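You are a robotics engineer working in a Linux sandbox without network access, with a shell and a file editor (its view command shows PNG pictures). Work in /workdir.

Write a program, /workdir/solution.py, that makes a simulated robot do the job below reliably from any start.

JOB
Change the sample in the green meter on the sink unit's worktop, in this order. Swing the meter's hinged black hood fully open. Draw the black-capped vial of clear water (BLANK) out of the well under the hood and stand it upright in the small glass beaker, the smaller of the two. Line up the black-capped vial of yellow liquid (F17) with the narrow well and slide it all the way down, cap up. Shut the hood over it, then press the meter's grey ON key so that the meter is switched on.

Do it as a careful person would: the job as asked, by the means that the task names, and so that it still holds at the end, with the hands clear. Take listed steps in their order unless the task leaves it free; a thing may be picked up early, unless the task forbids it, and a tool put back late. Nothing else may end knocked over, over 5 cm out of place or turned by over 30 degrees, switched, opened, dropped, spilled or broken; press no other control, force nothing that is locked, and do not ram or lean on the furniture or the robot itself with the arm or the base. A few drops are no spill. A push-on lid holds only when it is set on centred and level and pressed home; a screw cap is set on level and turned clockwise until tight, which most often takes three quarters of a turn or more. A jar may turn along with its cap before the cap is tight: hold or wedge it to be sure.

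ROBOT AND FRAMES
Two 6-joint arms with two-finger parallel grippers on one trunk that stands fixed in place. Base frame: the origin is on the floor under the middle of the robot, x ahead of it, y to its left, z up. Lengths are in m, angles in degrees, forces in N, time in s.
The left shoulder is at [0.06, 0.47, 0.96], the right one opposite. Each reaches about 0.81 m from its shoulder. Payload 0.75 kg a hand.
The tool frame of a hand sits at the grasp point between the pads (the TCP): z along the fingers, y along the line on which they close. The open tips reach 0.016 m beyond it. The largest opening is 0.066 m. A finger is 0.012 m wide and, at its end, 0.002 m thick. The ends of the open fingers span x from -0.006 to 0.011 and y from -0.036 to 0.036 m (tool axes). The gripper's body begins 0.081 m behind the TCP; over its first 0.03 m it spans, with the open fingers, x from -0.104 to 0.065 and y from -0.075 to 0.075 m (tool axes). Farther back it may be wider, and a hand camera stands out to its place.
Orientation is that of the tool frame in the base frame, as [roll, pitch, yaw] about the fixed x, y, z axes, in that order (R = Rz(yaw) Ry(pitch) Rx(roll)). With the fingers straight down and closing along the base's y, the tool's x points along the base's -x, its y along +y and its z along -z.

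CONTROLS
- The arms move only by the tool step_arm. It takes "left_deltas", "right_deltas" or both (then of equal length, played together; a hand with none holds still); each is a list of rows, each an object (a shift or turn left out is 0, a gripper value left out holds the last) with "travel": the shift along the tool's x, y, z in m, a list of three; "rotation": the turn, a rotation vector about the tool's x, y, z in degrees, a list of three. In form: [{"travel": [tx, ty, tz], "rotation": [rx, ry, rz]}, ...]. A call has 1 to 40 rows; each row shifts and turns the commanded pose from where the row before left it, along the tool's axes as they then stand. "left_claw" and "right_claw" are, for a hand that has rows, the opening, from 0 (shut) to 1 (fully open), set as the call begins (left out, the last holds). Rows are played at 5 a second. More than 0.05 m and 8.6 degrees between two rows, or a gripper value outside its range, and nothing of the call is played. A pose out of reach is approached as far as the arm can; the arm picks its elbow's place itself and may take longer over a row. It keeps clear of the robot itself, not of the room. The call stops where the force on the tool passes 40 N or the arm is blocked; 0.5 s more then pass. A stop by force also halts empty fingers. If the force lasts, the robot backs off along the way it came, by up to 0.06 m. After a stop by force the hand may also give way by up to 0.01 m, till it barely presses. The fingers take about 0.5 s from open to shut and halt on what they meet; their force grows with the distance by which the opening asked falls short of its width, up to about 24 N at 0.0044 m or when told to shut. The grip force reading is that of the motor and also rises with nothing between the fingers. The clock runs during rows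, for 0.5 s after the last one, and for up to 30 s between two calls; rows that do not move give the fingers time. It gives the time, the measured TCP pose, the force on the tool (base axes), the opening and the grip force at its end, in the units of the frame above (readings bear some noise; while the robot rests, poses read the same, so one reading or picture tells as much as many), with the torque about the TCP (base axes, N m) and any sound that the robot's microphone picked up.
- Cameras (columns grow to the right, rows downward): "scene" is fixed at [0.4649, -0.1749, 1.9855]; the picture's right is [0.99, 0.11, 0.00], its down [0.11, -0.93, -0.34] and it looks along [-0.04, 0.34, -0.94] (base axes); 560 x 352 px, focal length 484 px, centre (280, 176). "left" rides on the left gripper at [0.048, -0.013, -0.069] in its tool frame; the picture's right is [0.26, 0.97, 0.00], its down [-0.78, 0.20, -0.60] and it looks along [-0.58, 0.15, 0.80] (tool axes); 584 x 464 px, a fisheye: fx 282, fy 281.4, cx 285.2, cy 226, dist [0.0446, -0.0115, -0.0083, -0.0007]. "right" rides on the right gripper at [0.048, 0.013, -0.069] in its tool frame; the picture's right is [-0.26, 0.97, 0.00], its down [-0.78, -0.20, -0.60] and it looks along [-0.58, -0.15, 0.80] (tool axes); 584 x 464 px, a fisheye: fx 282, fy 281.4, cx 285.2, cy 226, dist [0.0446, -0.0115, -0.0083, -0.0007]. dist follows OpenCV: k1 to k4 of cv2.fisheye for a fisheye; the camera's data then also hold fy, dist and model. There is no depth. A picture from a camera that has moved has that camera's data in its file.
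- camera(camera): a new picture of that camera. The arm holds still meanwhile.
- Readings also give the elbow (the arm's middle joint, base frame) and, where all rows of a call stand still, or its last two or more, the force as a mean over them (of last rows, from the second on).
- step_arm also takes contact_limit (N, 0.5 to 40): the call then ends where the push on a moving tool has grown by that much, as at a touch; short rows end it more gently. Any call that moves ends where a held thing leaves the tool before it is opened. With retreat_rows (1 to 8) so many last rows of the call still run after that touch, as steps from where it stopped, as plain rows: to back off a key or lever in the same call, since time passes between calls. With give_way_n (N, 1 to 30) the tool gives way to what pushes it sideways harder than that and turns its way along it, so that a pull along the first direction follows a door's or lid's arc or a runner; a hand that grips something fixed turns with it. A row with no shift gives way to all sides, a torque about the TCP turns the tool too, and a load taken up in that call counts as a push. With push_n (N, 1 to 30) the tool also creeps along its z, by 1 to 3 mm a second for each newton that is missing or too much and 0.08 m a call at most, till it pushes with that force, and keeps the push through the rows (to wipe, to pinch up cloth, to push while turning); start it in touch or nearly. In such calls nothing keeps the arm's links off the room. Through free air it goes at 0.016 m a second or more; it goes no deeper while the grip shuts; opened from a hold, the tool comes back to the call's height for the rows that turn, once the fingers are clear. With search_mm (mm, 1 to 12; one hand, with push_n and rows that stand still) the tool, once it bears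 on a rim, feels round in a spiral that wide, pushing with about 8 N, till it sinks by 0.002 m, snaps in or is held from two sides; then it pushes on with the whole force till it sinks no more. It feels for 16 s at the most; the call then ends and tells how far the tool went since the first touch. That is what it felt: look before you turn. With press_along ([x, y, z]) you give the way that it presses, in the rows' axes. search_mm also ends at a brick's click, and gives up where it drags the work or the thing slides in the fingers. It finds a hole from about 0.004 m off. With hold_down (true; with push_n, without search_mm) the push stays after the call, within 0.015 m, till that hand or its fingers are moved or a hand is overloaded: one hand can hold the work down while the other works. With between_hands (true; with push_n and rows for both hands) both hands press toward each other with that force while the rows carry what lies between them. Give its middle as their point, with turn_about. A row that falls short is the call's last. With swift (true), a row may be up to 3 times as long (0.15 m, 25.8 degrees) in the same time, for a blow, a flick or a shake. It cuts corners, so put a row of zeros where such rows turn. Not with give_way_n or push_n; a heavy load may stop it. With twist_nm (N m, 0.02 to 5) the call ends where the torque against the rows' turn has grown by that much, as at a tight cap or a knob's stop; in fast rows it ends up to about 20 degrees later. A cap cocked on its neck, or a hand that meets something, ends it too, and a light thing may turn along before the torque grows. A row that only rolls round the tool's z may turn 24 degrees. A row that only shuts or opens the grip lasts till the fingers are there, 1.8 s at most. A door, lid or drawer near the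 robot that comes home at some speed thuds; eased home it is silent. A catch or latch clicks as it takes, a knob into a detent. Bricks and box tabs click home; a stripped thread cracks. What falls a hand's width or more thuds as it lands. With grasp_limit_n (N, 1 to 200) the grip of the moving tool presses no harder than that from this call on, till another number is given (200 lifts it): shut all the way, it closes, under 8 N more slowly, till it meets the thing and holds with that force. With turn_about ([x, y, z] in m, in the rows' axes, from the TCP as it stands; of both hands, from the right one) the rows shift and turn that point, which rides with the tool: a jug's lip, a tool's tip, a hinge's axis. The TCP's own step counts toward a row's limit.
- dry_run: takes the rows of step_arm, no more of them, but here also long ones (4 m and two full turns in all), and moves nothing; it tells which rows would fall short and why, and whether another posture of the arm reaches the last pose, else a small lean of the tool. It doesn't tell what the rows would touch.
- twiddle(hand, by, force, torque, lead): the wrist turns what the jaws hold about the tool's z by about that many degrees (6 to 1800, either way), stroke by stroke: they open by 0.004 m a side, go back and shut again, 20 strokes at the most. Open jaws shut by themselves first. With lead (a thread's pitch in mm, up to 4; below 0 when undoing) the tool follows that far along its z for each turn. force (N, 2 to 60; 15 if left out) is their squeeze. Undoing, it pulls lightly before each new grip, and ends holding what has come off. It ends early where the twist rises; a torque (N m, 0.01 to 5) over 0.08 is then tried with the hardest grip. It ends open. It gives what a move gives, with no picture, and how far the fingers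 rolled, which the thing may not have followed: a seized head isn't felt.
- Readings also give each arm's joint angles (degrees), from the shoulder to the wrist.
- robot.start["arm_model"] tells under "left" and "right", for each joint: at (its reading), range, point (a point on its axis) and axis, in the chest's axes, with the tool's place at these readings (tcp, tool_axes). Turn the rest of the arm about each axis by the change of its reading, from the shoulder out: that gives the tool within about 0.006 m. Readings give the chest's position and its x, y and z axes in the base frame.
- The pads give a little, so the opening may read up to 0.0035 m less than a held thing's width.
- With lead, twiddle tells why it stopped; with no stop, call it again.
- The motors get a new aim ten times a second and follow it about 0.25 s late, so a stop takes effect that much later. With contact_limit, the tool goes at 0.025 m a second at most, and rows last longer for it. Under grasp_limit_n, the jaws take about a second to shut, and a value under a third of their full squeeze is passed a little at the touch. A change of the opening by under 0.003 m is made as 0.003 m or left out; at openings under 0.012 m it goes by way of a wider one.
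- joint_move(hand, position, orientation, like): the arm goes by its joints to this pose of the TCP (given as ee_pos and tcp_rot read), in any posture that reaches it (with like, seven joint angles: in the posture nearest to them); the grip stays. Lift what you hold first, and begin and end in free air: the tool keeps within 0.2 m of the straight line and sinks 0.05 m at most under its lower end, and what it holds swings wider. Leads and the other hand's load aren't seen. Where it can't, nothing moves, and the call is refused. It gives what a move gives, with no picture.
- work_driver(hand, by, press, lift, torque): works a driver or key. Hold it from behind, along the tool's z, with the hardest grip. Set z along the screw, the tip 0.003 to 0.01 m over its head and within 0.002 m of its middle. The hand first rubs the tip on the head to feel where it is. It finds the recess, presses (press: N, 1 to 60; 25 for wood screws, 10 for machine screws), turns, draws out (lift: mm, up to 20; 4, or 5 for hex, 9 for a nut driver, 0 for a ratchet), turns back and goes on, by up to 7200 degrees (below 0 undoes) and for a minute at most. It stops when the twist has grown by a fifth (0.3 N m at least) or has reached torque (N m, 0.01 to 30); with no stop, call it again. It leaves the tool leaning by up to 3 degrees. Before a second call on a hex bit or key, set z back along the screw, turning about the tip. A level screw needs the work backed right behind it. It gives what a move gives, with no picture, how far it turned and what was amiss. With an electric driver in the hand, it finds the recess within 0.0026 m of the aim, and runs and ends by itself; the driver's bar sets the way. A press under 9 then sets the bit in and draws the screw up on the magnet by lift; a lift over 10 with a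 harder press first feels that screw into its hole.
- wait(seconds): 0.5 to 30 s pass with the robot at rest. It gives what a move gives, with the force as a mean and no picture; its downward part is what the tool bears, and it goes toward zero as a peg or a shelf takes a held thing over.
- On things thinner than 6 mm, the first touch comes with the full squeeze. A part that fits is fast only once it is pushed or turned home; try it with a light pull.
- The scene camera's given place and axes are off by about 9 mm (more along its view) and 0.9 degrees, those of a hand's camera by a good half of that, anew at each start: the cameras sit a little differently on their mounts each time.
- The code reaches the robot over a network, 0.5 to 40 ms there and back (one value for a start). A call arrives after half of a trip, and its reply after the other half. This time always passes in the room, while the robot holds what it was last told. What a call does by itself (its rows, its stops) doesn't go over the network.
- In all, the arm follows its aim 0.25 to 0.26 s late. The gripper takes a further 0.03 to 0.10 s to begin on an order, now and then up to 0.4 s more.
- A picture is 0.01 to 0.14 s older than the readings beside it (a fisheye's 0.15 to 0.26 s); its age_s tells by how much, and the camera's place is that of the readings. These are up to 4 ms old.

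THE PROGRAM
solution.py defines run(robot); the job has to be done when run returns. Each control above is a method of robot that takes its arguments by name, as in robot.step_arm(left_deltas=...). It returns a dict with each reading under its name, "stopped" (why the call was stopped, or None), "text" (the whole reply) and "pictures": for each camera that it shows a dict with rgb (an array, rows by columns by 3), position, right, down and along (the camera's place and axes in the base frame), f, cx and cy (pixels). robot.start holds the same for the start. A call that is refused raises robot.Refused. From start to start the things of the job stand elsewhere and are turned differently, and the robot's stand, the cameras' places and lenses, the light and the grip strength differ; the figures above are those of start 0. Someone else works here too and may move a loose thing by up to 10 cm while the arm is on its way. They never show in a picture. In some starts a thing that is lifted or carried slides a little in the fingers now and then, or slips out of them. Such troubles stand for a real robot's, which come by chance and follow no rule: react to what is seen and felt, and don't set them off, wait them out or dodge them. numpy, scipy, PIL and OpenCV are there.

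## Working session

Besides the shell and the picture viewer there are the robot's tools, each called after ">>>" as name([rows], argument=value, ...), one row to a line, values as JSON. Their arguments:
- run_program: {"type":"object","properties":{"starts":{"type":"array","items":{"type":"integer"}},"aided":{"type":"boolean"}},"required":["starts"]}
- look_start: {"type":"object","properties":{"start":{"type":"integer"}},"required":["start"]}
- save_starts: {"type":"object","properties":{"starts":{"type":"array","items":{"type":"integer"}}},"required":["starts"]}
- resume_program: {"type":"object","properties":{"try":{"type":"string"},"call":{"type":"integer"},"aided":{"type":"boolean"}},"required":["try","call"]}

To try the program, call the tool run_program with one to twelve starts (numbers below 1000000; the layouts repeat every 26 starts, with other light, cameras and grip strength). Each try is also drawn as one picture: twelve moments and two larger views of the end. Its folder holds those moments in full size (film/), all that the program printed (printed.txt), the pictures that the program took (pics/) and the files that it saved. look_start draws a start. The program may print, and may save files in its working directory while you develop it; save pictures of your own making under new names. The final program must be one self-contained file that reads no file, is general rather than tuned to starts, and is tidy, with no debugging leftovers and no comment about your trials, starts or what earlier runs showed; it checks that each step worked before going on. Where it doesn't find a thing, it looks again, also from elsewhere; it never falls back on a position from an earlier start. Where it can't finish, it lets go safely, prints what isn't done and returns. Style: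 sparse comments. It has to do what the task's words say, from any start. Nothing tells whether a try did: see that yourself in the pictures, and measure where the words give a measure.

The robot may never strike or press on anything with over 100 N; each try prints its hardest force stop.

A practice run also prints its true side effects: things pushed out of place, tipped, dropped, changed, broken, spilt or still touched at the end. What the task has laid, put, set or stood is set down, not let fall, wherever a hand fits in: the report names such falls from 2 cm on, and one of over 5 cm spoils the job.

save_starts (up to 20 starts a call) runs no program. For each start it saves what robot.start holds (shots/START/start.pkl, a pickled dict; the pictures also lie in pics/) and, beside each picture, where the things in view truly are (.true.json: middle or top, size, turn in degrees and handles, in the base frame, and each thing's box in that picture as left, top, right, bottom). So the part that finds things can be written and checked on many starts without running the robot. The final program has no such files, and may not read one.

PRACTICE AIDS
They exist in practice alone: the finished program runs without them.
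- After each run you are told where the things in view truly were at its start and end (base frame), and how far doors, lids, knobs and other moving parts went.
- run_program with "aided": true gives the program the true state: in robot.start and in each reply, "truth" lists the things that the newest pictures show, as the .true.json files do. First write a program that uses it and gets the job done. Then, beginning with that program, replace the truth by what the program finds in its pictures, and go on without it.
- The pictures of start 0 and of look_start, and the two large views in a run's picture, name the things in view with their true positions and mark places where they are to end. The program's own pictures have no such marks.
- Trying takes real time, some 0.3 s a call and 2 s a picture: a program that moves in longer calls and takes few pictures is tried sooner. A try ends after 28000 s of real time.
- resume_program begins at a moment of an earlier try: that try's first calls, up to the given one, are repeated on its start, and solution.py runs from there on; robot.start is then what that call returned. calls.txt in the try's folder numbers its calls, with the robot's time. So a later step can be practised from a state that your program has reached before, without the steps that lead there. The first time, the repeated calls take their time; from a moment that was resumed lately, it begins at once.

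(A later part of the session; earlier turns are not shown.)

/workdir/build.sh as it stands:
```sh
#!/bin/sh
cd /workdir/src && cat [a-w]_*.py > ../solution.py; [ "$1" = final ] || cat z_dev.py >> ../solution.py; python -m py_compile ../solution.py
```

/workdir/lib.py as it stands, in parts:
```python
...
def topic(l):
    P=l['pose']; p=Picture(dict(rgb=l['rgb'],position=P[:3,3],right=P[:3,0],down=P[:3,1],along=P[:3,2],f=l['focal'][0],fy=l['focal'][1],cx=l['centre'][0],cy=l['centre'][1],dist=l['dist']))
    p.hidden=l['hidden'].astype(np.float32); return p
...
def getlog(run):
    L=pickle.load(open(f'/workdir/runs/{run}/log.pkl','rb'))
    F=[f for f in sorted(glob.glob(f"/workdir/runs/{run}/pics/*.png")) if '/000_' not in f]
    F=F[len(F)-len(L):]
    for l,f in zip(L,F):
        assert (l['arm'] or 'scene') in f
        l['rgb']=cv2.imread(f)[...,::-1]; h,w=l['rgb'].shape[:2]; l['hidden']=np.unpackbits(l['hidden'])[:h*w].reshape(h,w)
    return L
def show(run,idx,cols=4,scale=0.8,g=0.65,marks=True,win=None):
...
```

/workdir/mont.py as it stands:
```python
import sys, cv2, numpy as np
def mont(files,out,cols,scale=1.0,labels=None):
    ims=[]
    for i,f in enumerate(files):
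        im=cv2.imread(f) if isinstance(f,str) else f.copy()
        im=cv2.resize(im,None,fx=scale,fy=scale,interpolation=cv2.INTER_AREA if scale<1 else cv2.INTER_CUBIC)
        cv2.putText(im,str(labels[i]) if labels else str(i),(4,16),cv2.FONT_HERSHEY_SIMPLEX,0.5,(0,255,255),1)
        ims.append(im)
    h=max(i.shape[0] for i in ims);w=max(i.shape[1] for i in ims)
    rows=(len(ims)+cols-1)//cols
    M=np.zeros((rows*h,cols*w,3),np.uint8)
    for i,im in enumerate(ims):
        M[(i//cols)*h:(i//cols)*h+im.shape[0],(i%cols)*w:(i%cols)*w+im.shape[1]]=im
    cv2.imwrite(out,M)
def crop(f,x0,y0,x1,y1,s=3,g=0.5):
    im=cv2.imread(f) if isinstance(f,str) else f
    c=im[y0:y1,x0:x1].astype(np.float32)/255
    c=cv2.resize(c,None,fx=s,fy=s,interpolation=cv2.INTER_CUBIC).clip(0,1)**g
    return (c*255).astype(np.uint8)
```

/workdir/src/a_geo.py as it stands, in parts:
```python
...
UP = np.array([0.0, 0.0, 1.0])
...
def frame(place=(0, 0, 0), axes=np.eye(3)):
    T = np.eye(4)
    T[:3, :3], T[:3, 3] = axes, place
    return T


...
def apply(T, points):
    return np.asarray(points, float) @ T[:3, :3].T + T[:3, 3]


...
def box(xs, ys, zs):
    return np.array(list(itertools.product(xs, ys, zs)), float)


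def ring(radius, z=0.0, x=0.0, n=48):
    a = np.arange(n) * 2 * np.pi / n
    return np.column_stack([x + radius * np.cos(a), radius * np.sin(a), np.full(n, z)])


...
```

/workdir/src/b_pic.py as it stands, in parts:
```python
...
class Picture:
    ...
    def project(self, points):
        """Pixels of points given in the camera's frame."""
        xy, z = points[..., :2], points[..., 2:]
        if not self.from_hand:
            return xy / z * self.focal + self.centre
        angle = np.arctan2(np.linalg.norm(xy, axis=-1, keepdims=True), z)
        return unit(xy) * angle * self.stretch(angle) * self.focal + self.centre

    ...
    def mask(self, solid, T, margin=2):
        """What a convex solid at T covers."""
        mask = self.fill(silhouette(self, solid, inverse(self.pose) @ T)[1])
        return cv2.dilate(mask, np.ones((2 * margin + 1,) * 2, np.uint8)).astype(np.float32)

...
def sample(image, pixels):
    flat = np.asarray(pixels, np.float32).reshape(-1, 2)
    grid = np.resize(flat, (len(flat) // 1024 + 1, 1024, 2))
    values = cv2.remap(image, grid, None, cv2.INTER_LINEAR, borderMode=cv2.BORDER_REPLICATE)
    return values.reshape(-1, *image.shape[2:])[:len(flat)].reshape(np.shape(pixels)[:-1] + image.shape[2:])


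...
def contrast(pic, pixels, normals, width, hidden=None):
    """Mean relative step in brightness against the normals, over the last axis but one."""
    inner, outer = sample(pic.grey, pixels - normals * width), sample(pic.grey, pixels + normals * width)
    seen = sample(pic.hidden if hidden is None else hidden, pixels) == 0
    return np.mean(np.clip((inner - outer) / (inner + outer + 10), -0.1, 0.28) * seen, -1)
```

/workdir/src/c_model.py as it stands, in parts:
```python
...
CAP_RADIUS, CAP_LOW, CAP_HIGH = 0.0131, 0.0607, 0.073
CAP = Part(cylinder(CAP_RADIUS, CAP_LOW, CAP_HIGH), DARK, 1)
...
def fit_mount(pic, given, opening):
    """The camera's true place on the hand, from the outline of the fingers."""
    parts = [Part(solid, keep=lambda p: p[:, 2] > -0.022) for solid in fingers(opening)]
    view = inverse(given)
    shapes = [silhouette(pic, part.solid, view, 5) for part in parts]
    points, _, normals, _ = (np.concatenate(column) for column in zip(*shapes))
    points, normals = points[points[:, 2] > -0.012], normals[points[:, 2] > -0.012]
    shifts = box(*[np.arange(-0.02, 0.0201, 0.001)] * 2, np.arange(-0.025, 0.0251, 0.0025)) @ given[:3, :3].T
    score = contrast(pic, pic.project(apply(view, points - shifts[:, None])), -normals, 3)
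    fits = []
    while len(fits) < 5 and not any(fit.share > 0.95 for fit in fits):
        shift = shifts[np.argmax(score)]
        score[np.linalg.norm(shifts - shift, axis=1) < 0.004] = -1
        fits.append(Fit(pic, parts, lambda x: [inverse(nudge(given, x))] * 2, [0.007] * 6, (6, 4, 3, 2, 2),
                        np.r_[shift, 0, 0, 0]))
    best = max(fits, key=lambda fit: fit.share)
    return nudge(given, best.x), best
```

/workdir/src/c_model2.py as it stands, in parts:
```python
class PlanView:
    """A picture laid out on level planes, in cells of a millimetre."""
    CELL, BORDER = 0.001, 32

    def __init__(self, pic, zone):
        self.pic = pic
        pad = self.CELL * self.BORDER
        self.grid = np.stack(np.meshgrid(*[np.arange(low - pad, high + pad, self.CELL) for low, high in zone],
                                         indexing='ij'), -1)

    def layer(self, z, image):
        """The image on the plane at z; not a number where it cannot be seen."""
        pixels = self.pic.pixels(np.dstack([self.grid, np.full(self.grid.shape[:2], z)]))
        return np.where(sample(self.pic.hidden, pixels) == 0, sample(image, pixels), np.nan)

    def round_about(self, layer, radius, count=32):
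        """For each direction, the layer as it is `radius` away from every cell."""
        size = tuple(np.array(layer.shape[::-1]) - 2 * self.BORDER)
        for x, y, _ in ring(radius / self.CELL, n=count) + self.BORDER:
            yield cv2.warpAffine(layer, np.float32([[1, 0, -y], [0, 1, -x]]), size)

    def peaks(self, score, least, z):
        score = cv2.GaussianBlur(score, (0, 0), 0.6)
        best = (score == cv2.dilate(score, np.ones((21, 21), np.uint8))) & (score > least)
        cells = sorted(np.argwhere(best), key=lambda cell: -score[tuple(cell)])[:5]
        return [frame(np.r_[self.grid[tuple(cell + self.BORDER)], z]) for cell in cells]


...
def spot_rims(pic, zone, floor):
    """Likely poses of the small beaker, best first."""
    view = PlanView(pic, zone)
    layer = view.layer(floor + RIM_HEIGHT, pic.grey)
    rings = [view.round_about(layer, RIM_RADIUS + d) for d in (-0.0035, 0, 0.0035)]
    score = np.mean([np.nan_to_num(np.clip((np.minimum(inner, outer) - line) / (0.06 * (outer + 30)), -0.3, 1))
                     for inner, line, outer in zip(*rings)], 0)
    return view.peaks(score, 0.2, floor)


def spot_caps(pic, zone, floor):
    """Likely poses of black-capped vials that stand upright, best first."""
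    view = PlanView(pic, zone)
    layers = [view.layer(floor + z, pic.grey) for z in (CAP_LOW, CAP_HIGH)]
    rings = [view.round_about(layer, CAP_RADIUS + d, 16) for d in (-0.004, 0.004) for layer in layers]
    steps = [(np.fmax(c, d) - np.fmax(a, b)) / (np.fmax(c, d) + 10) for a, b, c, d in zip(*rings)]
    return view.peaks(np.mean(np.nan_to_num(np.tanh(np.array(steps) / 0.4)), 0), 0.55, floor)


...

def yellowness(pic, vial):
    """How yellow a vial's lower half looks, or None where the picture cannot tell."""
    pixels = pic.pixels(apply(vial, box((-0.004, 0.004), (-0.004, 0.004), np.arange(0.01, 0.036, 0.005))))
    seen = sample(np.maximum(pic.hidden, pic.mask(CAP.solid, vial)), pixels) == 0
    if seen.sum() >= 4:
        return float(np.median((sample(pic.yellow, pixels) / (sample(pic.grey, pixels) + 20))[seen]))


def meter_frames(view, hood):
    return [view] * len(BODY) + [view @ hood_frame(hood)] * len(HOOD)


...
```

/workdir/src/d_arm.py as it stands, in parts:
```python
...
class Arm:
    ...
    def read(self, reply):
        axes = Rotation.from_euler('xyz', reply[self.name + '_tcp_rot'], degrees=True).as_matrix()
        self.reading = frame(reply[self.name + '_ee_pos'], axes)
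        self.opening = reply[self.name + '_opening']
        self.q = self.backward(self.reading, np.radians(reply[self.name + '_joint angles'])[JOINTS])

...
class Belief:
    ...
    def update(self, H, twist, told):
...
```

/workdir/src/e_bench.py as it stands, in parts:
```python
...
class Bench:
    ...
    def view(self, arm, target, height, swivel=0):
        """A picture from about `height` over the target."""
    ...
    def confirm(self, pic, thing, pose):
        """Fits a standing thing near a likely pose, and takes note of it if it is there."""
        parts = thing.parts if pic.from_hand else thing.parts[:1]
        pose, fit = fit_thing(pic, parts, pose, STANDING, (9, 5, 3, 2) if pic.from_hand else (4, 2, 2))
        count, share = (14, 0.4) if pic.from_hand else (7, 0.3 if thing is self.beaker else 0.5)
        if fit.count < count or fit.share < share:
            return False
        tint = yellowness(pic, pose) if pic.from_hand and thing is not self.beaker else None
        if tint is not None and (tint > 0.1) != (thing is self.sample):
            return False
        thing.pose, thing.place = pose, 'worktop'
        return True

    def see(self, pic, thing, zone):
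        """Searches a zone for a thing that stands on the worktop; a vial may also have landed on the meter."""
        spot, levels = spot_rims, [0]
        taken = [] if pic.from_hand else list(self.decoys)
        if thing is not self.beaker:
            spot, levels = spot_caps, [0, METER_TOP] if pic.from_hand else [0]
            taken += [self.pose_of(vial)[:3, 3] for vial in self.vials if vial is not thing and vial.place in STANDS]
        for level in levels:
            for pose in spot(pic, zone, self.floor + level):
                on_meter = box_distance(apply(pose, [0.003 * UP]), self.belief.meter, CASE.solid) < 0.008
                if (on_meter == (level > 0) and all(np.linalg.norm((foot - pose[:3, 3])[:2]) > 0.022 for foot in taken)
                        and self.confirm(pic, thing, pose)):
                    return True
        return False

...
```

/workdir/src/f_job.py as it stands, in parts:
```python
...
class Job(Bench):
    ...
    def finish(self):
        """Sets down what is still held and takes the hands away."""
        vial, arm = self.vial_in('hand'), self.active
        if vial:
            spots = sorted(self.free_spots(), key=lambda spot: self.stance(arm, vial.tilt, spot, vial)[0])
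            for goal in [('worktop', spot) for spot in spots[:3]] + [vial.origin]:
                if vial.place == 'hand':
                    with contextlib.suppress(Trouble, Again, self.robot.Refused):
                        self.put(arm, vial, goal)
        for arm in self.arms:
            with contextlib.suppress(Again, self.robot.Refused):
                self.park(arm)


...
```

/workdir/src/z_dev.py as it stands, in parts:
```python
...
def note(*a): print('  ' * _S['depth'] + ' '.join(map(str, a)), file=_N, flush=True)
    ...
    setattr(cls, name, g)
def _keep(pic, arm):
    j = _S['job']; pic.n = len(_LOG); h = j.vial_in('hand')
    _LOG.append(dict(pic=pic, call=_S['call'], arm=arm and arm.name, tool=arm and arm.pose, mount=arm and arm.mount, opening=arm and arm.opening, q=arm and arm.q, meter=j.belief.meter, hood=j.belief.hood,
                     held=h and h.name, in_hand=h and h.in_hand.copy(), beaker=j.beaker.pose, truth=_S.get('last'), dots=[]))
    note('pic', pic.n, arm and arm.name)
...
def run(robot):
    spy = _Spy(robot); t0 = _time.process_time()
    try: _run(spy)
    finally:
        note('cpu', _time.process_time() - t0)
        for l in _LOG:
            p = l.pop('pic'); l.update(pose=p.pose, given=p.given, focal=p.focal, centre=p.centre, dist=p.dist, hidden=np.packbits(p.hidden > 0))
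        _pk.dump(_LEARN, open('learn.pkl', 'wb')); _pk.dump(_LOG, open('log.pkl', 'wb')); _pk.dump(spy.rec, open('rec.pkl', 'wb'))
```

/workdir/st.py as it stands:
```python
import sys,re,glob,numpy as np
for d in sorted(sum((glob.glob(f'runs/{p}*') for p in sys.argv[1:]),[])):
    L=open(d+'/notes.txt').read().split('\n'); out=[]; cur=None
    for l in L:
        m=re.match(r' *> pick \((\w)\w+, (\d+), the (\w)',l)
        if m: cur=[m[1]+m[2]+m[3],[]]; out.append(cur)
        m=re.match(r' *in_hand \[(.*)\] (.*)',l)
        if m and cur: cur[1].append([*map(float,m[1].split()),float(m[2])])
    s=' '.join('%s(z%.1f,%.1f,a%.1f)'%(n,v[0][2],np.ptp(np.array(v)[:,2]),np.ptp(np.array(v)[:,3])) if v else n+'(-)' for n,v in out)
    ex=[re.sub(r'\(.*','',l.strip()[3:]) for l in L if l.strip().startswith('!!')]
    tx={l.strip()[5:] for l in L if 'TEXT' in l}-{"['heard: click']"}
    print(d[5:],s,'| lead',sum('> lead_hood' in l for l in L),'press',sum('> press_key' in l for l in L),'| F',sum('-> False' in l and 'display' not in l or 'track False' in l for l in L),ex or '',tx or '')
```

```bash
cd /workdir && sed -i "s/for goal in \[('worktop', spot) for spot in spots\[:3\]\] + \[vial.origin\]:/for goal in [vial.origin] + [('worktop', spot) for spot in spots[:3]]:/" src/f_job.py && grep -n "vial.origin" src/f_job.py && ./build.sh && python -c "
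import random; random.seed(5); s=[random.randrange(1000,1000000) for _ in range(12)]; print(s,[x%26 for x in s])"
```

```text
101:        vial.origin = vial.place, self.pose_of(vial)[:3, 3]
308:            for goal in [vial.origin] + [('worktop', spot) for spot in spots[:3]]:
[654159, 268853, 778820, 376951, 834820, 724985, 989230, 883388, 776839, 684704, 968127, 556787] [25, 13, 16, 3, 12, 1, 8, 12, 11, 20, 17, 23]
```

>>> run_program(starts=[654159,268853,778820,376951,834820,724985,989230,883388,776839,684704,968127,556787])

```text
start 654159: the simulator could not run this start; take another

start 268853: the program ran to its end; ended at 542 s after 320 calls; force stops 0; side effects: none; picture: runs/027_start268853/film.png
truly, at the start (base frame, m): meter hood middle [0.447, 0.25, 0.99], turned to -0.0 degrees (shut 0.0, open 100.0); small beaker middle [0.374, 0.08, 0.946], turned -88.0 degrees; sample vial middle [0.429, 0.1, 0.945], turned 90.0 degrees; meter power key middle [0.314, 0.27, 0.963], slid to -0.0 (shut 0.0, open 0.002); meter read key middle [0.314, 0.23, 0.963], slid to -0.0 (shut 0.0, open 0.002); turbidity meter middle [0.396, 0.25, 0.936], turned 0.0 degrees; vial cap middle [0.429, 0.1, 0.977], turned 90.0 degrees; sponge middle [0.4, -0.2, 0.926]
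truly, at the end (base frame, m): meter hood middle [0.523, 0.25, 1.01], turned to 100.0 degrees (shut 0.0, open 100.0); sample vial middle [0.377, 0.076, 0.948], turned 69.0 degrees; small beaker middle [0.375, 0.08, 0.946], turned -87.0 degrees; sample vial middle [0.429, 0.1, 0.945], turned 90.0 degrees; meter well top [0.449, 0.25, 0.922], turned 0.0 degrees; meter power key middle [0.314, 0.27, 0.963], slid to -0.0 (shut 0.0, open 0.002); meter read key middle [0.314, 0.23, 0.963], slid to -0.0 (shut 0.0, open 0.002); turbidity meter middle [0.396, 0.25, 0.936], turned 0.0 degrees; sponge middle [0.4, -0.2, 0.926]; tap spout middle [0.75, -0.552, 1.182], turned to 0.0 degrees (shut 0.0, open 60.0); vial cap middle [0.429, 0.1, 0.977], turned 90.0 degrees; dish cloth middle [0.534, 0.703, 0.851], its own corners [[0.665, 0.579, 0.851], [0.662, 0.817, 0.853], [0.419, 0.818, 0.851], [0.422, 0.581, 0.852]], 100% lying open; vial cap middle [0.377, 0.076, 0.98], turned 69.0 degrees; jar lid middle [0.749, 0.42, 0.966], turned 90.0 degrees; dry yeast jar middle [0.749, 0.42, 0.94], turned 90.0 degrees
truly, parts that move: meter hood turns from 0 (shut) to 100 (open) degrees: -0 at the start, -0 to 100 on the way, 100 at the end; meter power key slides from 0 (shut) to 2 (open) mm: -0 at the start, -0 to -0 on the way, -0 at the end; meter read key slides from 0 (shut) to 2 (open) mm: -0 at the start, -0 to -0 on the way, -0 at the end; tap spout turns from 0 (shut) to 60 (open) degrees: 0 at the start, 0 to 0 on the way, 0 at the end; top sink unit drawer slides from 0 (shut) to 475 (open) mm: 0 at the start, 0 to 0 on the way, 0 at the end; second sink unit drawer slides from 0 (shut) to 475 (open) mm: 0 at the start, 0 to 0 on the way, 0 at the end
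Stopped: the F17 vial does not get into the well. Not done: slide the F17 vial into the well, shut the hood, switch the meter on.

start 778820: the program ran to its end; ended at 283 s after 168 calls; force stops 0; side effects: none; picture: runs/027_start778820/film.png
truly, at the start (base frame, m): meter hood middle [0.518, 0.158, 0.99], turned to -0.0 degrees (shut 0.0, open 100.0); small beaker middle [0.577, -0.046, 0.946], turned 156.0 degrees; sample vial middle [0.5, 0.008, 0.945], turned 90.0 degrees; meter well top [0.52, 0.158, 0.922], turned 0.0 degrees; meter power key middle [0.385, 0.178, 0.963], slid to -0.0 (shut 0.0, open 0.002); meter read key middle [0.385, 0.138, 0.963], slid to -0.0 (shut 0.0, open 0.002); turbidity meter middle [0.467, 0.158, 0.936], turned 0.0 degrees; vial cap middle [0.5, 0.008, 0.977], turned 90.0 degrees; sponge middle [0.4, -0.2, 0.926]; top sink unit drawer middle [0.525, 0.178, 0.787], slid to 0.0 (shut 0.0, open 0.475)
truly, at the end (base frame, m): meter hood middle [0.519, 0.158, 0.99], turned to -0.0 degrees (shut 0.0, open 100.0); small beaker middle [0.577, -0.046, 0.946], turned 156.0 degrees; meter power key middle [0.387, 0.18, 0.963], slid to -0.0 (shut 0.0, open 0.002); sponge middle [0.4, -0.2, 0.926]; meter read key middle [0.386, 0.14, 0.963], slid to -0.0 (shut 0.0, open 0.002); turbidity meter middle [0.469, 0.159, 0.936], turned -1.0 degrees; tap spout middle [0.75, -0.552, 1.182], turned to 0.0 degrees (shut 0.0, open 60.0); dish cloth middle [0.534, 0.703, 0.851], its own corners [[0.665, 0.579, 0.851], [0.662, 0.817, 0.853], [0.419, 0.818, 0.851], [0.422, 0.581, 0.852]], 100% lying open; waste jug middle [0.66, -0.193, 0.982], turned 100.0 degrees
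truly, parts that move: meter hood turns from 0 (shut) to 100 (open) degrees: -0 at the start, -0 to 100 on the way, -0 at the end; meter power key slides from 0 (shut) to 2 (open) mm: -0 at the start, -0 to 2 on the way, -0 at the end; meter read key slides from 0 (shut) to 2 (open) mm: -0 at the start, -0 to -0 on the way, -0 at the end; top sink unit drawer slides from 0 (shut) to 475 (open) mm: 0 at the start, 0 to 0 on the way, 0 at the end; tap spout turns from 0 (shut) to 60 (open) degrees: 0 at the start, 0 to 0 on the way, 0 at the end; second sink unit drawer slides from 0 (shut) to 475 (open) mm: 0 at the start, 0 to 0 on the way, 0 at the end

start 376951: the simulator could not run this start; take another

start 834820: the program ran to its end; ended at 198 s after 125 calls; force stops 0; side effects: none; picture: runs/027_start834820/film.png
truly, at the start (base frame, m): meter hood middle [0.518, -0.121, 0.99], turned to -0.0 degrees (shut 0.0, open 100.0); small beaker middle [0.413, -0.273, 0.946], turned -17.0 degrees; sample vial middle [0.5, -0.271, 0.945], turned 90.0 degrees; meter power key middle [0.385, -0.101, 0.963], slid to -0.0 (shut 0.0, open 0.002); vial cap middle [0.5, -0.271, 0.977], turned 90.0 degrees; meter read key middle [0.385, -0.141, 0.963], slid to -0.0 (shut 0.0, open 0.002); sponge middle [0.4, -0.5, 0.926]; turbidity meter middle [0.467, -0.121, 0.936], turned 0.0 degrees; dish cloth middle [0.534, 0.403, 0.851], its own corners [[0.665, 0.279, 0.851], [0.662, 0.517, 0.853], [0.419, 0.518, 0.851], [0.422, 0.281, 0.852]], 100% lying open; waste jug middle [0.66, -0.471, 0.982], turned 100.0 degrees
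truly, at the end (base frame, m): meter hood middle [0.518, -0.121, 0.99], turned to -0.0 degrees (shut 0.0, open 100.0); sample vial middle [0.416, -0.272, 0.948], turned 82.0 degrees; small beaker middle [0.413, -0.273, 0.946], turned -16.0 degrees; meter well top [0.52, -0.121, 0.922], turned 0.0 degrees; meter power key middle [0.385, -0.101, 0.963], slid to -0.0 (shut 0.0, open 0.002); sponge middle [0.4, -0.5, 0.926]; vial cap middle [0.416, -0.272, 0.98], turned 82.0 degrees; waste jug middle [0.66, -0.471, 0.982], turned 100.0 degrees; dish cloth middle [0.534, 0.403, 0.851], its own corners [[0.665, 0.279, 0.851], [0.662, 0.517, 0.853], [0.419, 0.518, 0.851], [0.422, 0.281, 0.852]], 100% lying open; meter read key middle [0.385, -0.141, 0.963], slid to -0.0 (shut 0.0, open 0.002); turbidity meter middle [0.468, -0.121, 0.936], turned 0.0 degrees
truly, parts that move: meter hood turns from 0 (shut) to 100 (open) degrees: -0 at the start, -0 to 100 on the way, -0 at the end; meter power key slides from 0 (shut) to 2 (open) mm: -0 at the start, -0 to 2 on the way, -0 at the end; meter read key slides from 0 (shut) to 2 (open) mm: -0 at the start, -0 to -0 on the way, -0 at the end; top sink unit drawer slides from 0 (shut) to 475 (open) mm: 0 at the start, 0 to 0 on the way, 0 at the end; second sink unit drawer slides from 0 (shut) to 475 (open) mm: 0 at the start, 0 to 0 on the way, 0 at the end

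start 724985: the program ran to its end; ended at 193 s after 124 calls; force stops 0; side effects: none; picture: runs/027_start724985/film.png
truly, at the start (base frame, m): meter hood middle [0.481, 0.3, 0.99], turned to -0.0 degrees (shut 0.0, open 100.0); small beaker middle [0.338, 0.051, 0.946], turned 11.0 degrees; sample vial middle [0.463, 0.15, 0.945], turned 90.0 degrees; meter power key middle [0.348, 0.32, 0.963], slid to -0.0 (shut 0.0, open 0.002); meter read key middle [0.348, 0.28, 0.963], slid to -0.0 (shut 0.0, open 0.002); turbidity meter middle [0.43, 0.3, 0.936], turned 0.0 degrees; vial cap middle [0.463, 0.15, 0.977], turned 90.0 degrees; sponge middle [0.4, -0.15, 0.926]
truly, at the end (base frame, m): meter hood middle [0.481, 0.3, 0.99], turned to -0.0 degrees (shut 0.0, open 100.0); sample vial middle [0.34, 0.049, 0.948], turned 56.0 degrees; small beaker middle [0.338, 0.051, 0.946], turned 11.0 degrees; meter power key middle [0.348, 0.32, 0.963], slid to -0.0 (shut 0.0, open 0.002); meter read key middle [0.348, 0.28, 0.963], slid to -0.0 (shut 0.0, open 0.002); turbidity meter middle [0.431, 0.3, 0.936], turned 0.0 degrees; sponge middle [0.4, -0.15, 0.926]; tap spout middle [0.75, -0.502, 1.182], turned to 0.0 degrees (shut 0.0, open 60.0)
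truly, parts that move: meter hood turns from 0 (shut) to 100 (open) degrees: -0 at the start, -0 to 100 on the way, -0 at the end; meter power key slides from 0 (shut) to 2 (open) mm: -0 at the start, -0 to 2 on the way, -0 at the end; meter read key slides from 0 (shut) to 2 (open) mm: -0 at the start, -0 to -0 on the way, -0 at the end; tap spout turns from 0 (shut) to 60 (open) degrees: 0 at the start, 0 to 0 on the way, 0 at the end; top sink unit drawer slides from 0 (shut) to 475 (open) mm: 0 at the start, 0 to 0 on the way, 0 at the end; second sink unit drawer slides from 0 (shut) to 475 (open) mm: 0 at the start, 0 to 0 on the way, 0 at the end

start 989230: the simulator could not run this start; take another

start 883388: the program ran to its end; ended at 196 s after 125 calls; force stops 0; side effects: none; picture: runs/027_start883388/film.png
truly, at the start (base frame, m): meter hood middle [0.518, -0.121, 0.99], turned to -0.0 degrees (shut 0.0, open 100.0); small beaker middle [0.413, -0.272, 0.946], turned -16.0 degrees; sample vial middle [0.5, -0.271, 0.945], turned 90.0 degrees; meter power key middle [0.385, -0.101, 0.963], slid to -0.0 (shut 0.0, open 0.002); meter read key middle [0.385, -0.141, 0.963], slid to -0.0 (shut 0.0, open 0.002); vial cap middle [0.5, -0.271, 0.977], turned 90.0 degrees; sponge middle [0.4, -0.5, 0.926]; turbidity meter middle [0.468, -0.121, 0.936], turned 0.0 degrees; dish cloth middle [0.534, 0.403, 0.851], its own corners [[0.665, 0.279, 0.851], [0.662, 0.517, 0.853], [0.418, 0.518, 0.851], [0.422, 0.281, 0.852]], 100% lying open
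truly, at the end (base frame, m): meter hood middle [0.518, -0.121, 0.99], turned to -0.0 degrees (shut 0.0, open 100.0); sample vial middle [0.415, -0.272, 0.948], turned 81.0 degrees; small beaker middle [0.413, -0.272, 0.946], turned -16.0 degrees; meter well top [0.52, -0.121, 0.922], turned 0.0 degrees; meter power key middle [0.385, -0.101, 0.963], slid to -0.0 (shut 0.0, open 0.002); sponge middle [0.4, -0.5, 0.926]; vial cap middle [0.415, -0.272, 0.98], turned 81.0 degrees; waste jug middle [0.661, -0.47, 0.982], turned 100.0 degrees; dish cloth middle [0.534, 0.403, 0.851], its own corners [[0.665, 0.279, 0.851], [0.662, 0.517, 0.853], [0.418, 0.518, 0.851], [0.422, 0.281, 0.852]], 100% lying open; meter read key middle [0.385, -0.141, 0.963], slid to -0.0 (shut 0.0, open 0.002); turbidity meter middle [0.467, -0.121, 0.936], turned 0.0 degrees
truly, parts that move: meter hood turns from 0 (shut) to 100 (open) degrees: -0 at the start, -0 to 100 on the way, -0 at the end; meter power key slides from 0 (shut) to 2 (open) mm: -0 at the start, -0 to 2 on the way, -0 at the end; meter read key slides from 0 (shut) to 2 (open) mm: -0 at the start, -0 to -0 on the way, -0 at the end; top sink unit drawer slides from 0 (shut) to 475 (open) mm: 0 at the start, 0 to 0 on the way, 0 at the end; second sink unit drawer slides from 0 (shut) to 475 (open) mm: 0 at the start, 0 to 0 on the way, 0 at the end

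start 776839: the program ran to its end; ended at 262 s after 157 calls; force stops 0; side effects: none; picture: runs/027_start776839/film.png
truly, at the start (base frame, m): meter hood middle [0.518, 0.109, 0.99], turned to -0.0 degrees (shut 0.0, open 100.0); small beaker middle [0.422, -0.158, 0.946], turned 26.0 degrees; sample vial middle [0.5, -0.041, 0.945], turned 90.0 degrees; meter power key middle [0.385, 0.129, 0.963], slid to -0.0 (shut 0.0, open 0.002); meter read key middle [0.385, 0.089, 0.963], slid to -0.0 (shut 0.0, open 0.002); turbidity meter middle [0.467, 0.109, 0.936], turned 0.0 degrees; sponge middle [0.4, -0.3, 0.926]; vial cap middle [0.5, -0.041, 0.977], turned 90.0 degrees
truly, at the end (base frame, m): meter hood middle [0.518, 0.11, 0.99], turned to -0.0 degrees (shut 0.0, open 100.0); sample vial middle [0.424, -0.155, 0.948], turned 66.0 degrees; small beaker middle [0.422, -0.158, 0.946], turned 26.0 degrees; meter power key middle [0.385, 0.13, 0.963], slid to -0.0 (shut 0.0, open 0.002); sponge middle [0.4, -0.3, 0.926]; vial cap middle [0.424, -0.155, 0.98], turned 66.0 degrees; dish cloth middle [0.534, 0.603, 0.851], its own corners [[0.665, 0.479, 0.851], [0.662, 0.717, 0.853], [0.419, 0.718, 0.851], [0.422, 0.481, 0.852]], 100% lying open; meter read key middle [0.385, 0.09, 0.963], slid to -0.0 (shut 0.0, open 0.002); waste jug middle [0.66, -0.242, 0.982], turned 100.0 degrees; turbidity meter middle [0.468, 0.11, 0.936], turned 0.0 degrees; tap spout middle [0.75, -0.652, 1.182], turned to 0.0 degrees (shut 0.0, open 60.0)
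truly, parts that move: meter hood turns from 0 (shut) to 100 (open) degrees: -0 at the start, -0 to 100 on the way, -0 at the end; meter power key slides from 0 (shut) to 2 (open) mm: -0 at the start, -0 to 2 on the way, -0 at the end; meter read key slides from 0 (shut) to 2 (open) mm: -0 at the start, -0 to -0 on the way, -0 at the end; tap spout turns from 0 (shut) to 60 (open) degrees: 0 at the start, 0 to 0 on the way, 0 at the end; top sink unit drawer slides from 0 (shut) to 475 (open) mm: 0 at the start, 0 to 0 on the way, 0 at the end; second sink unit drawer slides from 0 (shut) to 475 (open) mm: 0 at the start, 0 to 0 on the way, 0 at the end

start 684704: the program ran to its end; ended at 200 s after 128 calls; force stops 0; side effects: none; picture: runs/027_start684704/film.png
truly, at the start (base frame, m): meter hood middle [0.518, 0.209, 0.99], turned to -0.0 degrees (shut 0.0, open 100.0); small beaker middle [0.37, -0.058, 0.946], turned -47.0 degrees; sample vial middle [0.5, 0.059, 0.945], turned 90.0 degrees; meter power key middle [0.385, 0.229, 0.963], slid to -0.0 (shut 0.0, open 0.002); meter read key middle [0.385, 0.189, 0.963], slid to -0.0 (shut 0.0, open 0.002); turbidity meter middle [0.467, 0.209, 0.936], turned 0.0 degrees; vial cap middle [0.5, 0.059, 0.977], turned 90.0 degrees; sponge middle [0.4, -0.15, 0.926]; top sink unit drawer middle [0.525, 0.228, 0.787], slid to 0.0 (shut 0.0, open 0.475)
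truly, at the end (base frame, m): meter hood middle [0.517, 0.21, 0.99], turned to 0.0 degrees (shut 0.0, open 100.0); sample vial middle [0.372, -0.061, 0.948], turned 71.0 degrees; small beaker middle [0.37, -0.058, 0.946], turned -47.0 degrees; meter power key middle [0.385, 0.233, 0.963], slid to -0.0 (shut 0.0, open 0.002); meter read key middle [0.384, 0.193, 0.963], slid to -0.0 (shut 0.0, open 0.002); turbidity meter middle [0.467, 0.211, 0.936], turned -1.0 degrees; sponge middle [0.4, -0.15, 0.926]; tap spout middle [0.75, -0.502, 1.182], turned to 0.0 degrees (shut 0.0, open 60.0); vial cap middle [0.372, -0.061, 0.98], turned 71.0 degrees; dish cloth middle [0.534, 0.753, 0.851], its own corners [[0.665, 0.629, 0.851], [0.662, 0.867, 0.853], [0.419, 0.868, 0.851], [0.422, 0.631, 0.852]], 100% lying open
truly, parts that move: meter hood turns from 0 (shut) to 100 (open) degrees: -0 at the start, -0 to 100 on the way, 0 at the end; meter power key slides from 0 (shut) to 2 (open) mm: -0 at the start, -0 to 2 on the way, -0 at the end; meter read key slides from 0 (shut) to 2 (open) mm: -0 at the start, -0 to -0 on the way, -0 at the end; top sink unit drawer slides from 0 (shut) to 475 (open) mm: 0 at the start, 0 to 0 on the way, 0 at the end; tap spout turns from 0 (shut) to 60 (open) degrees: 0 at the start, 0 to 0 on the way, 0 at the end; second sink unit drawer slides from 0 (shut) to 475 (open) mm: 0 at the start, 0 to 0 on the way, 0 at the end

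start 968127: the simulator could not run this start; take another

start 556787: the program ran to its end; ended at 271 s after 161 calls; force stops 0; side effects: none; picture: runs/027_start556787/film.png
truly, at the start (base frame, m): meter hood middle [0.437, 0.15, 0.99], turned to -0.0 degrees (shut 0.0, open 100.0); small beaker middle [0.32, -0.168, 0.946], turned -93.0 degrees; sample vial middle [0.419, 0.0, 0.945], turned 90.0 degrees; meter power key middle [0.304, 0.17, 0.963], slid to -0.0 (shut 0.0, open 0.002); meter read key middle [0.304, 0.13, 0.963], slid to -0.0 (shut 0.0, open 0.002); turbidity meter middle [0.386, 0.15, 0.936], turned 0.0 degrees; sponge middle [0.4, -0.3, 0.926]; vial cap middle [0.419, 0.0, 0.977], turned 90.0 degrees; waste jug middle [0.579, -0.2, 0.982], turned 100.0 degrees
truly, at the end (base frame, m): meter hood middle [0.437, 0.151, 0.99], turned to -0.0 degrees (shut 0.0, open 100.0); sample vial middle [0.321, -0.169, 0.948], turned 82.0 degrees; small beaker middle [0.32, -0.168, 0.946], turned -93.0 degrees; meter power key middle [0.305, 0.172, 0.963], slid to -0.0 (shut 0.0, open 0.002); sponge middle [0.4, -0.3, 0.926]; vial cap middle [0.321, -0.169, 0.98], turned 82.0 degrees; dish cloth middle [0.534, 0.603, 0.851], its own corners [[0.665, 0.479, 0.851], [0.662, 0.717, 0.853], [0.419, 0.718, 0.851], [0.422, 0.481, 0.852]], 100% lying open; turbidity meter middle [0.387, 0.151, 0.936], turned 0.0 degrees; waste jug middle [0.579, -0.2, 0.982], turned 100.0 degrees; meter read key middle [0.304, 0.132, 0.963], slid to -0.0 (shut 0.0, open 0.002); tap spout middle [0.75, -0.652, 1.182], turned to 0.0 degrees (shut 0.0, open 60.0); jar lid middle [0.739, 0.32, 0.966], turned 90.0 degrees
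truly, parts that move: meter hood turns from 0 (shut) to 100 (open) degrees: -0 at the start, -0 to 100 on the way, -0 at the end; meter power key slides from 0 (shut) to 2 (open) mm: -0 at the start, -0 to 2 on the way, -0 at the end; meter read key slides from 0 (shut) to 2 (open) mm: -0 at the start, -0 to -0 on the way, -0 at the end; tap spout turns from 0 (shut) to 60 (open) degrees: 0 at the start, 0 to 0 on the way, 0 at the end; top sink unit drawer slides from 0 (shut) to 475 (open) mm: 0 at the start, 0 to 0 on the way, 0 at the end; second sink unit drawer slides from 0 (shut) to 475 (open) mm: 0 at the start, 0 to 0 on the way, 0 at the end
```

```bash
cd /workdir && ls runs | grep 027; ls runs/027_start654159 2>&1 | head; python st.py 027 | cut -c1-200; sed -n '/> bring (the F17/,$p' runs/027_start268853/notes.txt | grep -v "see_meter" | sed 's/err.*//; s/ dq.*//' | cut -c1-150 | sed -n '10,48p'
```

```text
027_start268853
027_start376951
027_start556787
027_start654159
027_start684704
027_start724985
027_start776839
027_start778820
027_start834820
027_start883388
027_start968127
027_start989230
notes.txt
pics
printed.txt
solution.py
027_start268853 l30B(z69.1,0.2,a0.4) l30F(-) l30F(-) l30F(-) l30F(-) l30F(-) l30F(-) l30F(-) l30F(-) l30F(-) l30F(-) l30F(-) l30F(-) l30F(-) l30F(-) l30F(-) l30F(-) l30F(-) l30F(-) l30F(-) l30F(-) l30
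027_start376951 l45B(z70.5,0.2,a0.9) l55F(z69.9,0.0,a0.0) | lead 1 press 0 | F 1  
027_start556787 l30B(z70.2,0.1,a0.2) r30B(z66.6,0.1,a0.4) l35F(z69.6,0.3,a0.5) | lead 2 press 1 | F 3  {"['heard: thud']"}
027_start654159 l35B(z66.5,0.3,a0.9) l30F(z68.5,0.0,a0.0) | lead 1 press 0 | F 5  
027_start684704 l40B(z69.3,0.6,a1.0) l40F(z69.9,0.1,a0.5) | lead 2 press 1 | F 5  
027_start724985 l30B(z69.4,0.2,a0.8) l30F(z67.0,0.1,a0.4) | lead 2 press 1 | F 5  
027_start776839 l35B(z69.8,0.3,a0.7) r35B(z68.5,0.4,a0.6) l50F(z70.1,0.2,a0.3) | lead 2 press 1 | F 6  
027_start778820 l30B(z67.9,0.1,a0.2) r50B(z67.3,0.6,a1.7) l45F(z68.7,0.1,a0.3) | lead 2 press 1 | F 4  
027_start834820 r35B(z66.8,0.6,a1.4) r30F(z67.8,0.1,a0.2) | lead 2 press 1 | F 7  
027_start883388 r30B(z69.9,0.4,a1.1) r30F(z67.6,0.2,a0.6) | lead 2 press 1 | F 1  
027_start968127 l35B(z68.1,0.4,a0.7) l40F(z68.3,0.2,a0.1) | lead 1 press 0 | F 5  
027_start989230 l40B(z67.5,0.3,a0.6) l40F(z68.7,0.0,a0.0) | lead 1 press 0 | F 1  
  > locate (left, the F17 vial)  #63
    mv l 4 [ 398.2  126.6 1099.7] miss [ 0.91 -0.05  2.26 -0.39 -0.53 -0.16] F [-11.7, 10.7, -7.7] op 0.0296 
      pic 26 left
      fit pic26 [35, 0, 0, 0, 39, 54, 13] [50, 0, 0, 0, 43, 67, 13] 0.82 sur 1 x [ 0.35 -0.66 -0.46  2.61 -0.89 -2.33  6.13] 
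    track True meter [393.19 248.74 908.93  -0.26] hood 100.0
        fit pic26 [29, 11] [29, 19] 0.83 x [ 0.74 -1.5  -1.43  0.    0.    0.  ] 
      confirm -> True F17 vial worktop [426.   97.6 907.5]
    see -> True F17 vial worktop [426.   97.6 907.5]
  see -> False small beaker worktop [370.1  78.2 910.3]
  plan -> (left, 30, (well, None)) F17 vial worktop [426.   97.6 907.5]
  > pick (left, 30, the F17 vial)  #65
    grip (0.042,) 0.0416 0.0
    mv l 9 [ 400.8   91.1 1029.6] miss [-0.86  0.56 -1.54 -0.29  0.29  0.01] F [-8.0, 15.9, -6.5] op 0.0416 
    pic 27 left
      fit pic27 [42, 5] [42, 30] 0.65 x [ 1.   -0.11  0.32  0.    0.   -0.  ] 
    confirm -> True F17 vial worktop [427.   97.5 907.8]
    mv l 4 [ 415.4   94.5 1005.7] miss [ 0.93 -0.32  1.89  0.03 -0.06  0.23] F [1.9, -3.1, 6.4] op 0.0416 
    pic 28 left
      fit pic28 [51, 3] [51, 35] 0.63 x [-0.51 -0.1   0.43  0.   -0.    0.  ] 
    confirm -> True F17 vial worktop [426.5  97.4 908.2]
    mv l 4 [425.5  97.1 987. ] miss [-0.96 -0.43 -0.63  0.13  0.14  0.11] F [0.5, -2.8, 6.4] op 0.0416 
    pic 29 left
      fit pic29 [55, 3] [60, 42] 0.57 x [-0.53 -0.49  0.57 -0.   -0.    0.  ] 
    confirm -> False F17 vial worktop [426.5  97.4 908.2]
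    mv l 4 [ 396.4   89.6 1039. ] miss [ 1.41  0.05 -3.24  0.35  0.16  0.14] F [0.9, -0.4, -7.2] op 0.0416 
    !! pick Again()
  > refresh ()  #73
    pic 30 None
        fit pic30 [17, 0, 0, 4, 14, 14, 0] [19, 0, 0, 4, 14, 17, 0] 0.91 sur 0 x [ 0.26  0.71  0.39 -0.71  0.11  0.27 -0.43] 
      track True meter [393.09 248.57 908.93  -0.29] hood 100.0
  plan -> (left, 25, (well, None)) F17 vial worktop [426.5  97.4 908.2]
  > locate (left, the F17 vial)  #74
    mv l 9 [ 398.5  125.9 1098.9] miss [-0.24  0.39  2.23 -0.28 -0.28 -0.1 ] F [0.1, -1.5, -7.6] op 0.0416 
      pic 31 left
      fit pic31 [35, 0, 0, 0, 39, 52, 13] [51, 0, 0, 0, 43, 67, 13] 0.80 sur 0 x [ 0.02 -0.41 -0.55  1.42 -0.76 -1.13  5.8 ] 
    track True meter [393.2  248.63 908.99  -0.29] hood 100.0
        fit pic31 [28, 11] [29, 19] 0.81 x [ 0.46 -0.94 -1.5   0.    0.   -0.  ] 
      confirm -> True F17 vial worktop [426.   97.5 907.5]
    see -> True F17 vial worktop [426.   97.5 907.5]
```

```bash
cd /workdir && for d in runs/027_*; do echo $d $(stat -c %y $d/solution.py | cut -c12-19) $(stat -c %y $d/notes.txt | cut -c12-19) $(ls $d/pics | wc -l); done; for s in 654159 376951 989230 968127; do echo == $s; cat runs/027_start$s/printed.txt | tail -3; grep -v "^ *fit" runs/027_start$s/notes.txt | tail -3 | cut -c1-150; done; python -c "
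from lib import *
show('027_start268853',[26,27,28,29],4,0.7)"; free -m
```

```text
runs/027_start268853 00:36:40 01:10:35 286
runs/027_start376951 00:38:27 00:46:20 70
runs/027_start556787 00:37:32 01:04:32 136
runs/027_start654159 00:38:24 00:46:19 72
runs/027_start684704 00:37:32 00:59:39 104
runs/027_start724985 00:36:40 00:59:13 102
runs/027_start776839 00:36:40 01:03:31 134
runs/027_start778820 00:38:27 01:05:35 136
runs/027_start834820 00:37:30 01:00:00 102
runs/027_start883388 00:36:40 00:59:37 102
runs/027_start968127 00:37:32 00:46:19 76
runs/027_start989230 00:38:27 00:46:19 72
== 654159
  > put (left, the F17 vial, (well, None))  #75
    mv l 9 [ 490.5  297.4 1054.6] miss [ 0.8  -0.05  0.21  0.31  0.09 -0.28] F [14.7, -8.3, 4.3] op 0.0255 
      pic 32 left
== 376951
    pic 31 None
      track True meter [470.17  86.32 911.33  -0.97] hood 100.2
    see_meter -> True
== 989230
  > put (left, the F17 vial, (well, None))  #76
    mv l 9 [ 527.6  184.5 1056.1] miss [ 0.37  0.09  0.43  0.16  0.19 -0.12] F [16.4, -10.6, 3.7] op 0.0255 
      pic 32 left
== 968127
    mv l 2 [ 546.4  202.4 1044. ] miss [ 0.03 -0.3   0.46 -0.2   0.25  0.11] F [2.0, -1.9, 7.4] op 0.0254 
      pic 34 left
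    in_hand [ 0.2 -0.  68.5] 39.5
               total        used        free      shared  buff/cache   available
Mem:            3984         404        3396          13         409        3580
Swap:              0           0           0
```

View /workdir/v/a.png

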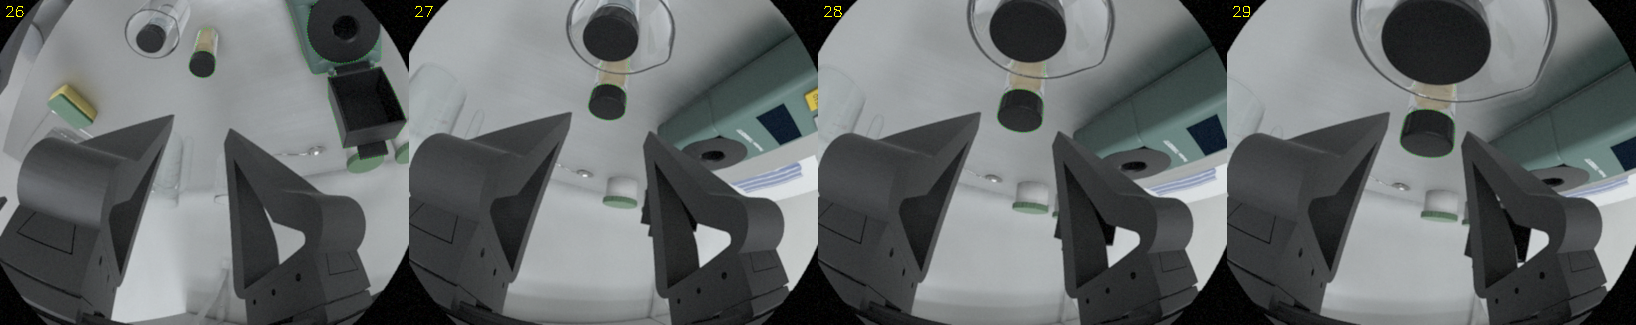

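```bash
cd /workdir && python - <<'EOF'
p='src/c_model.py'; s=open(p).read()
s=s.replace("""    score = contrast(pic, pic.project(apply(view, points - shifts[:, None])), -normals, 3)
""","""    score = np.concatenate([contrast(pic, pic.project(apply(view, points - some[:, None])), -normals, 3)
                            for some in np.array_split(shifts, 40)])
""")
open(p,'w').write(s)

p='src/c_model2.py'; s=open(p).read()
s=s.replace("""    score = np.mean([np.nan_to_num(np.clip((np.minimum(inner, outer) - line) / (0.06 * (outer + 30)), -0.3, 1))
                     for inner, line, outer in zip(*rings)], 0)
    return view.peaks(score, 0.2, floor)""","""    score = sum(np.nan_to_num(np.clip((np.minimum(inner, outer) - line) / (0.06 * (outer + 30)), -0.3, 1))
                for inner, line, outer in zip(*rings))
    return view.peaks(score / view.DIRECTIONS, 0.2, floor)""")
s=s.replace("""    rings = [view.round_about(layer, CAP_RADIUS + d, 16) for d in (-0.004, 0.004) for layer in layers]
    steps = [(np.fmax(c, d) - np.fmax(a, b)) / (np.fmax(c, d) + 10) for a, b, c, d in zip(*rings)]
    return view.peaks(np.mean(np.nan_to_num(np.tanh(np.array(steps) / 0.4)), 0), 0.55, floor)""",
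"""    rings = [view.round_about(layer, CAP_RADIUS + d) for d in (-0.004, 0.004) for layer in layers]
    score = sum(np.nan_to_num(np.tanh((np.fmax(c, d) - np.fmax(a, b)) / (0.4 * np.fmax(c, d) + 4)))
                for a, b, c, d in zip(*rings))
    return view.peaks(score / view.DIRECTIONS, 0.55, floor)""")
s=s.replace("CELL, BORDER = 0.001, 32","CELL, BORDER, DIRECTIONS = 0.001, 32, 32")
s=s.replace("def round_about(self, layer, radius, count=32):","def round_about(self, layer, radius):").replace("ring(radius / self.CELL, n=count)","ring(radius / self.CELL, n=self.DIRECTIONS)")
old=s[s.index("def yellowness"):s.index("def meter_frames")]
new='''def is_yellow(pic, vial):
    """Whether a vial's lower half is yellow; None where the picture cannot tell."""
    pixels = pic.pixels(apply(vial, box((-0.004, 0.004), (-0.004, 0.004), np.arange(0.01, 0.036, 0.005))))
    grey, cap = sample(pic.grey, pixels), sample(pic.grey, pic.pixels(apply(vial, [CAP_HIGH * UP])))
    seen = (sample(np.maximum(pic.hidden, pic.mask(CAP.solid, vial)), pixels) == 0) & (grey > 1.5 * cap)
    if pic.from_hand and seen.sum() >= 6:
        return bool(np.median((sample(pic.yellow, pixels) / (grey + 20))[seen]) > 0.1)


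'''
s=s.replace(old,new)
open(p,'w').write(s)

p='src/e_bench.py'; s=open(p).read()
old=s[s.index("        if fit.count < count or fit.share < share:"):s.index("        thing.pose, thing.place = pose, 'worktop'")]
new='''        if fit.count < count or max(fit.share, fit.hits[0] / max(fit.sought[0], count)) < share:
            return False
'''
s=s.replace(old,new)
s=s.replace("""                        and self.confirm(pic, thing, pose)):
                    return True""","""                        and (thing is self.beaker or is_yellow(pic, pose) in (None, thing is self.sample))
                        and self.confirm(pic, thing, pose)):
                    return True""")
open(p,'w').write(s)

p='src/z_dev.py'; s=open(p).read()
s=s.replace("""def _keep(pic, arm):
""","""def _slim(l):
    p = l.pop('pic', None)
    if p is not None: l.update(pose=p.pose, given=p.given, focal=p.focal, centre=p.centre, dist=p.dist, hidden=np.packbits(p.hidden > 0))
def _keep(pic, arm):
    for l in _LOG[:-1]: _slim(l)
""")
s=s.replace("""        for l in _LOG:
            p = l.pop('pic'); l.update(pose=p.pose, given=p.given, focal=p.focal, centre=p.centre, dist=p.dist, hidden=np.packbits(p.hidden > 0))
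""","""        for l in _LOG: _slim(l)
        import resource; note('rss', resource.getrusage(resource.RUSAGE_SELF).ru_maxrss // 1024)
""")
open(p,'w').write(s)
EOF
./build.sh; cat t11.py | head -40; cat > t23.py <<'EOF'
from lib import *
import re
from collections import Counter
C=Counter()
for d in sorted(glob.glob('runs/019*')+glob.glob('runs/02[0-3]*')+glob.glob('runs/027*')):
    try: L=getlog(d[5:])
    except Exception: continue
    n=None
    for l in open(d+'/notes.txt'):
        l=l.strip()
        if l.startswith('pic '): n=int(l.split()[1])
        m=re.match(r'confirm -> (True|False) (F17|BLANK) vial worktop \[(.*)\]',l)
        if m and L[n]['arm'] and n<60 and (m[1]=='True' or '268853' in d):
            y=is_yellow(topic(L[n]),frame(np.array(m[3].split(),float)/1000)); C[m[2],y]+=1
            if y is not None and y!=(m[2]=='F17'): print(d,n,m[2],y)
print(C)
EOF
python t23.py
```

```text
from lib import *
from truth import load
class R:
    def camera(s,camera): return {'pictures':s.start['pictures']}
for s in (map(int,sys.argv[1:]) if sys.argv[1:] else range(40)):
    d,T=load(s); r=R(); r.start=d; j=Job(r); t0=time.time()
    for a in j.arms: a.solids=lambda: []
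    pic=j.refresh(); ok=[j.belief.placed,j.see(pic,j.sample,WORK_ZONE),j.see(pic,j.beaker,WORK_ZONE)]
    if not all(ok): print(s,ok); continue
    m=np.array(T['meter power key']['centre'][:2])+[0.0825,-0.02]
    e=j.belief.x[:2]-m
    eb=j.beaker.foot[:2]-e-T['small beaker']['centre'][:2]; es=j.sample.foot[:2]-e-m-[0.033,-0.15]
    print(s,'err',eb*1000,es*1000,end=' ')
    if s>25: print(); continue
    j.belief.x[:4]=*m,0.91,0; j.beaker.pose=frame(np.r_[T['small beaker']['centre'][:2],0.91]); j.sample.pose=frame([*(m+[0.033,-0.15]),0.91]); t1=time.time()
    a,g=j.hood_plan(); j.active=a; j.belief.hood=HOOD_OPEN
    for v,place in ((j.blank,'beaker'),(j.sample,'well')):
        for _ in range(3):
            try: arm,tilt,goal=j.plan(v,place)
            except Trouble as e: print(e,end=' '); break
            print(arm.name,tilt,goal[0],'' if goal[1] is None else goal[1][:2],end='| ')
            v.place,v.pose=goal[0],frame(j.foot(goal)); j.active=arm
            if v.place==place: break
    print('t %.1f %.1f'%(t1-t0,time.time()-t1))
Counter({('F17', True): 166, ('BLANK', False): 56, ('F17', None): 1})
```

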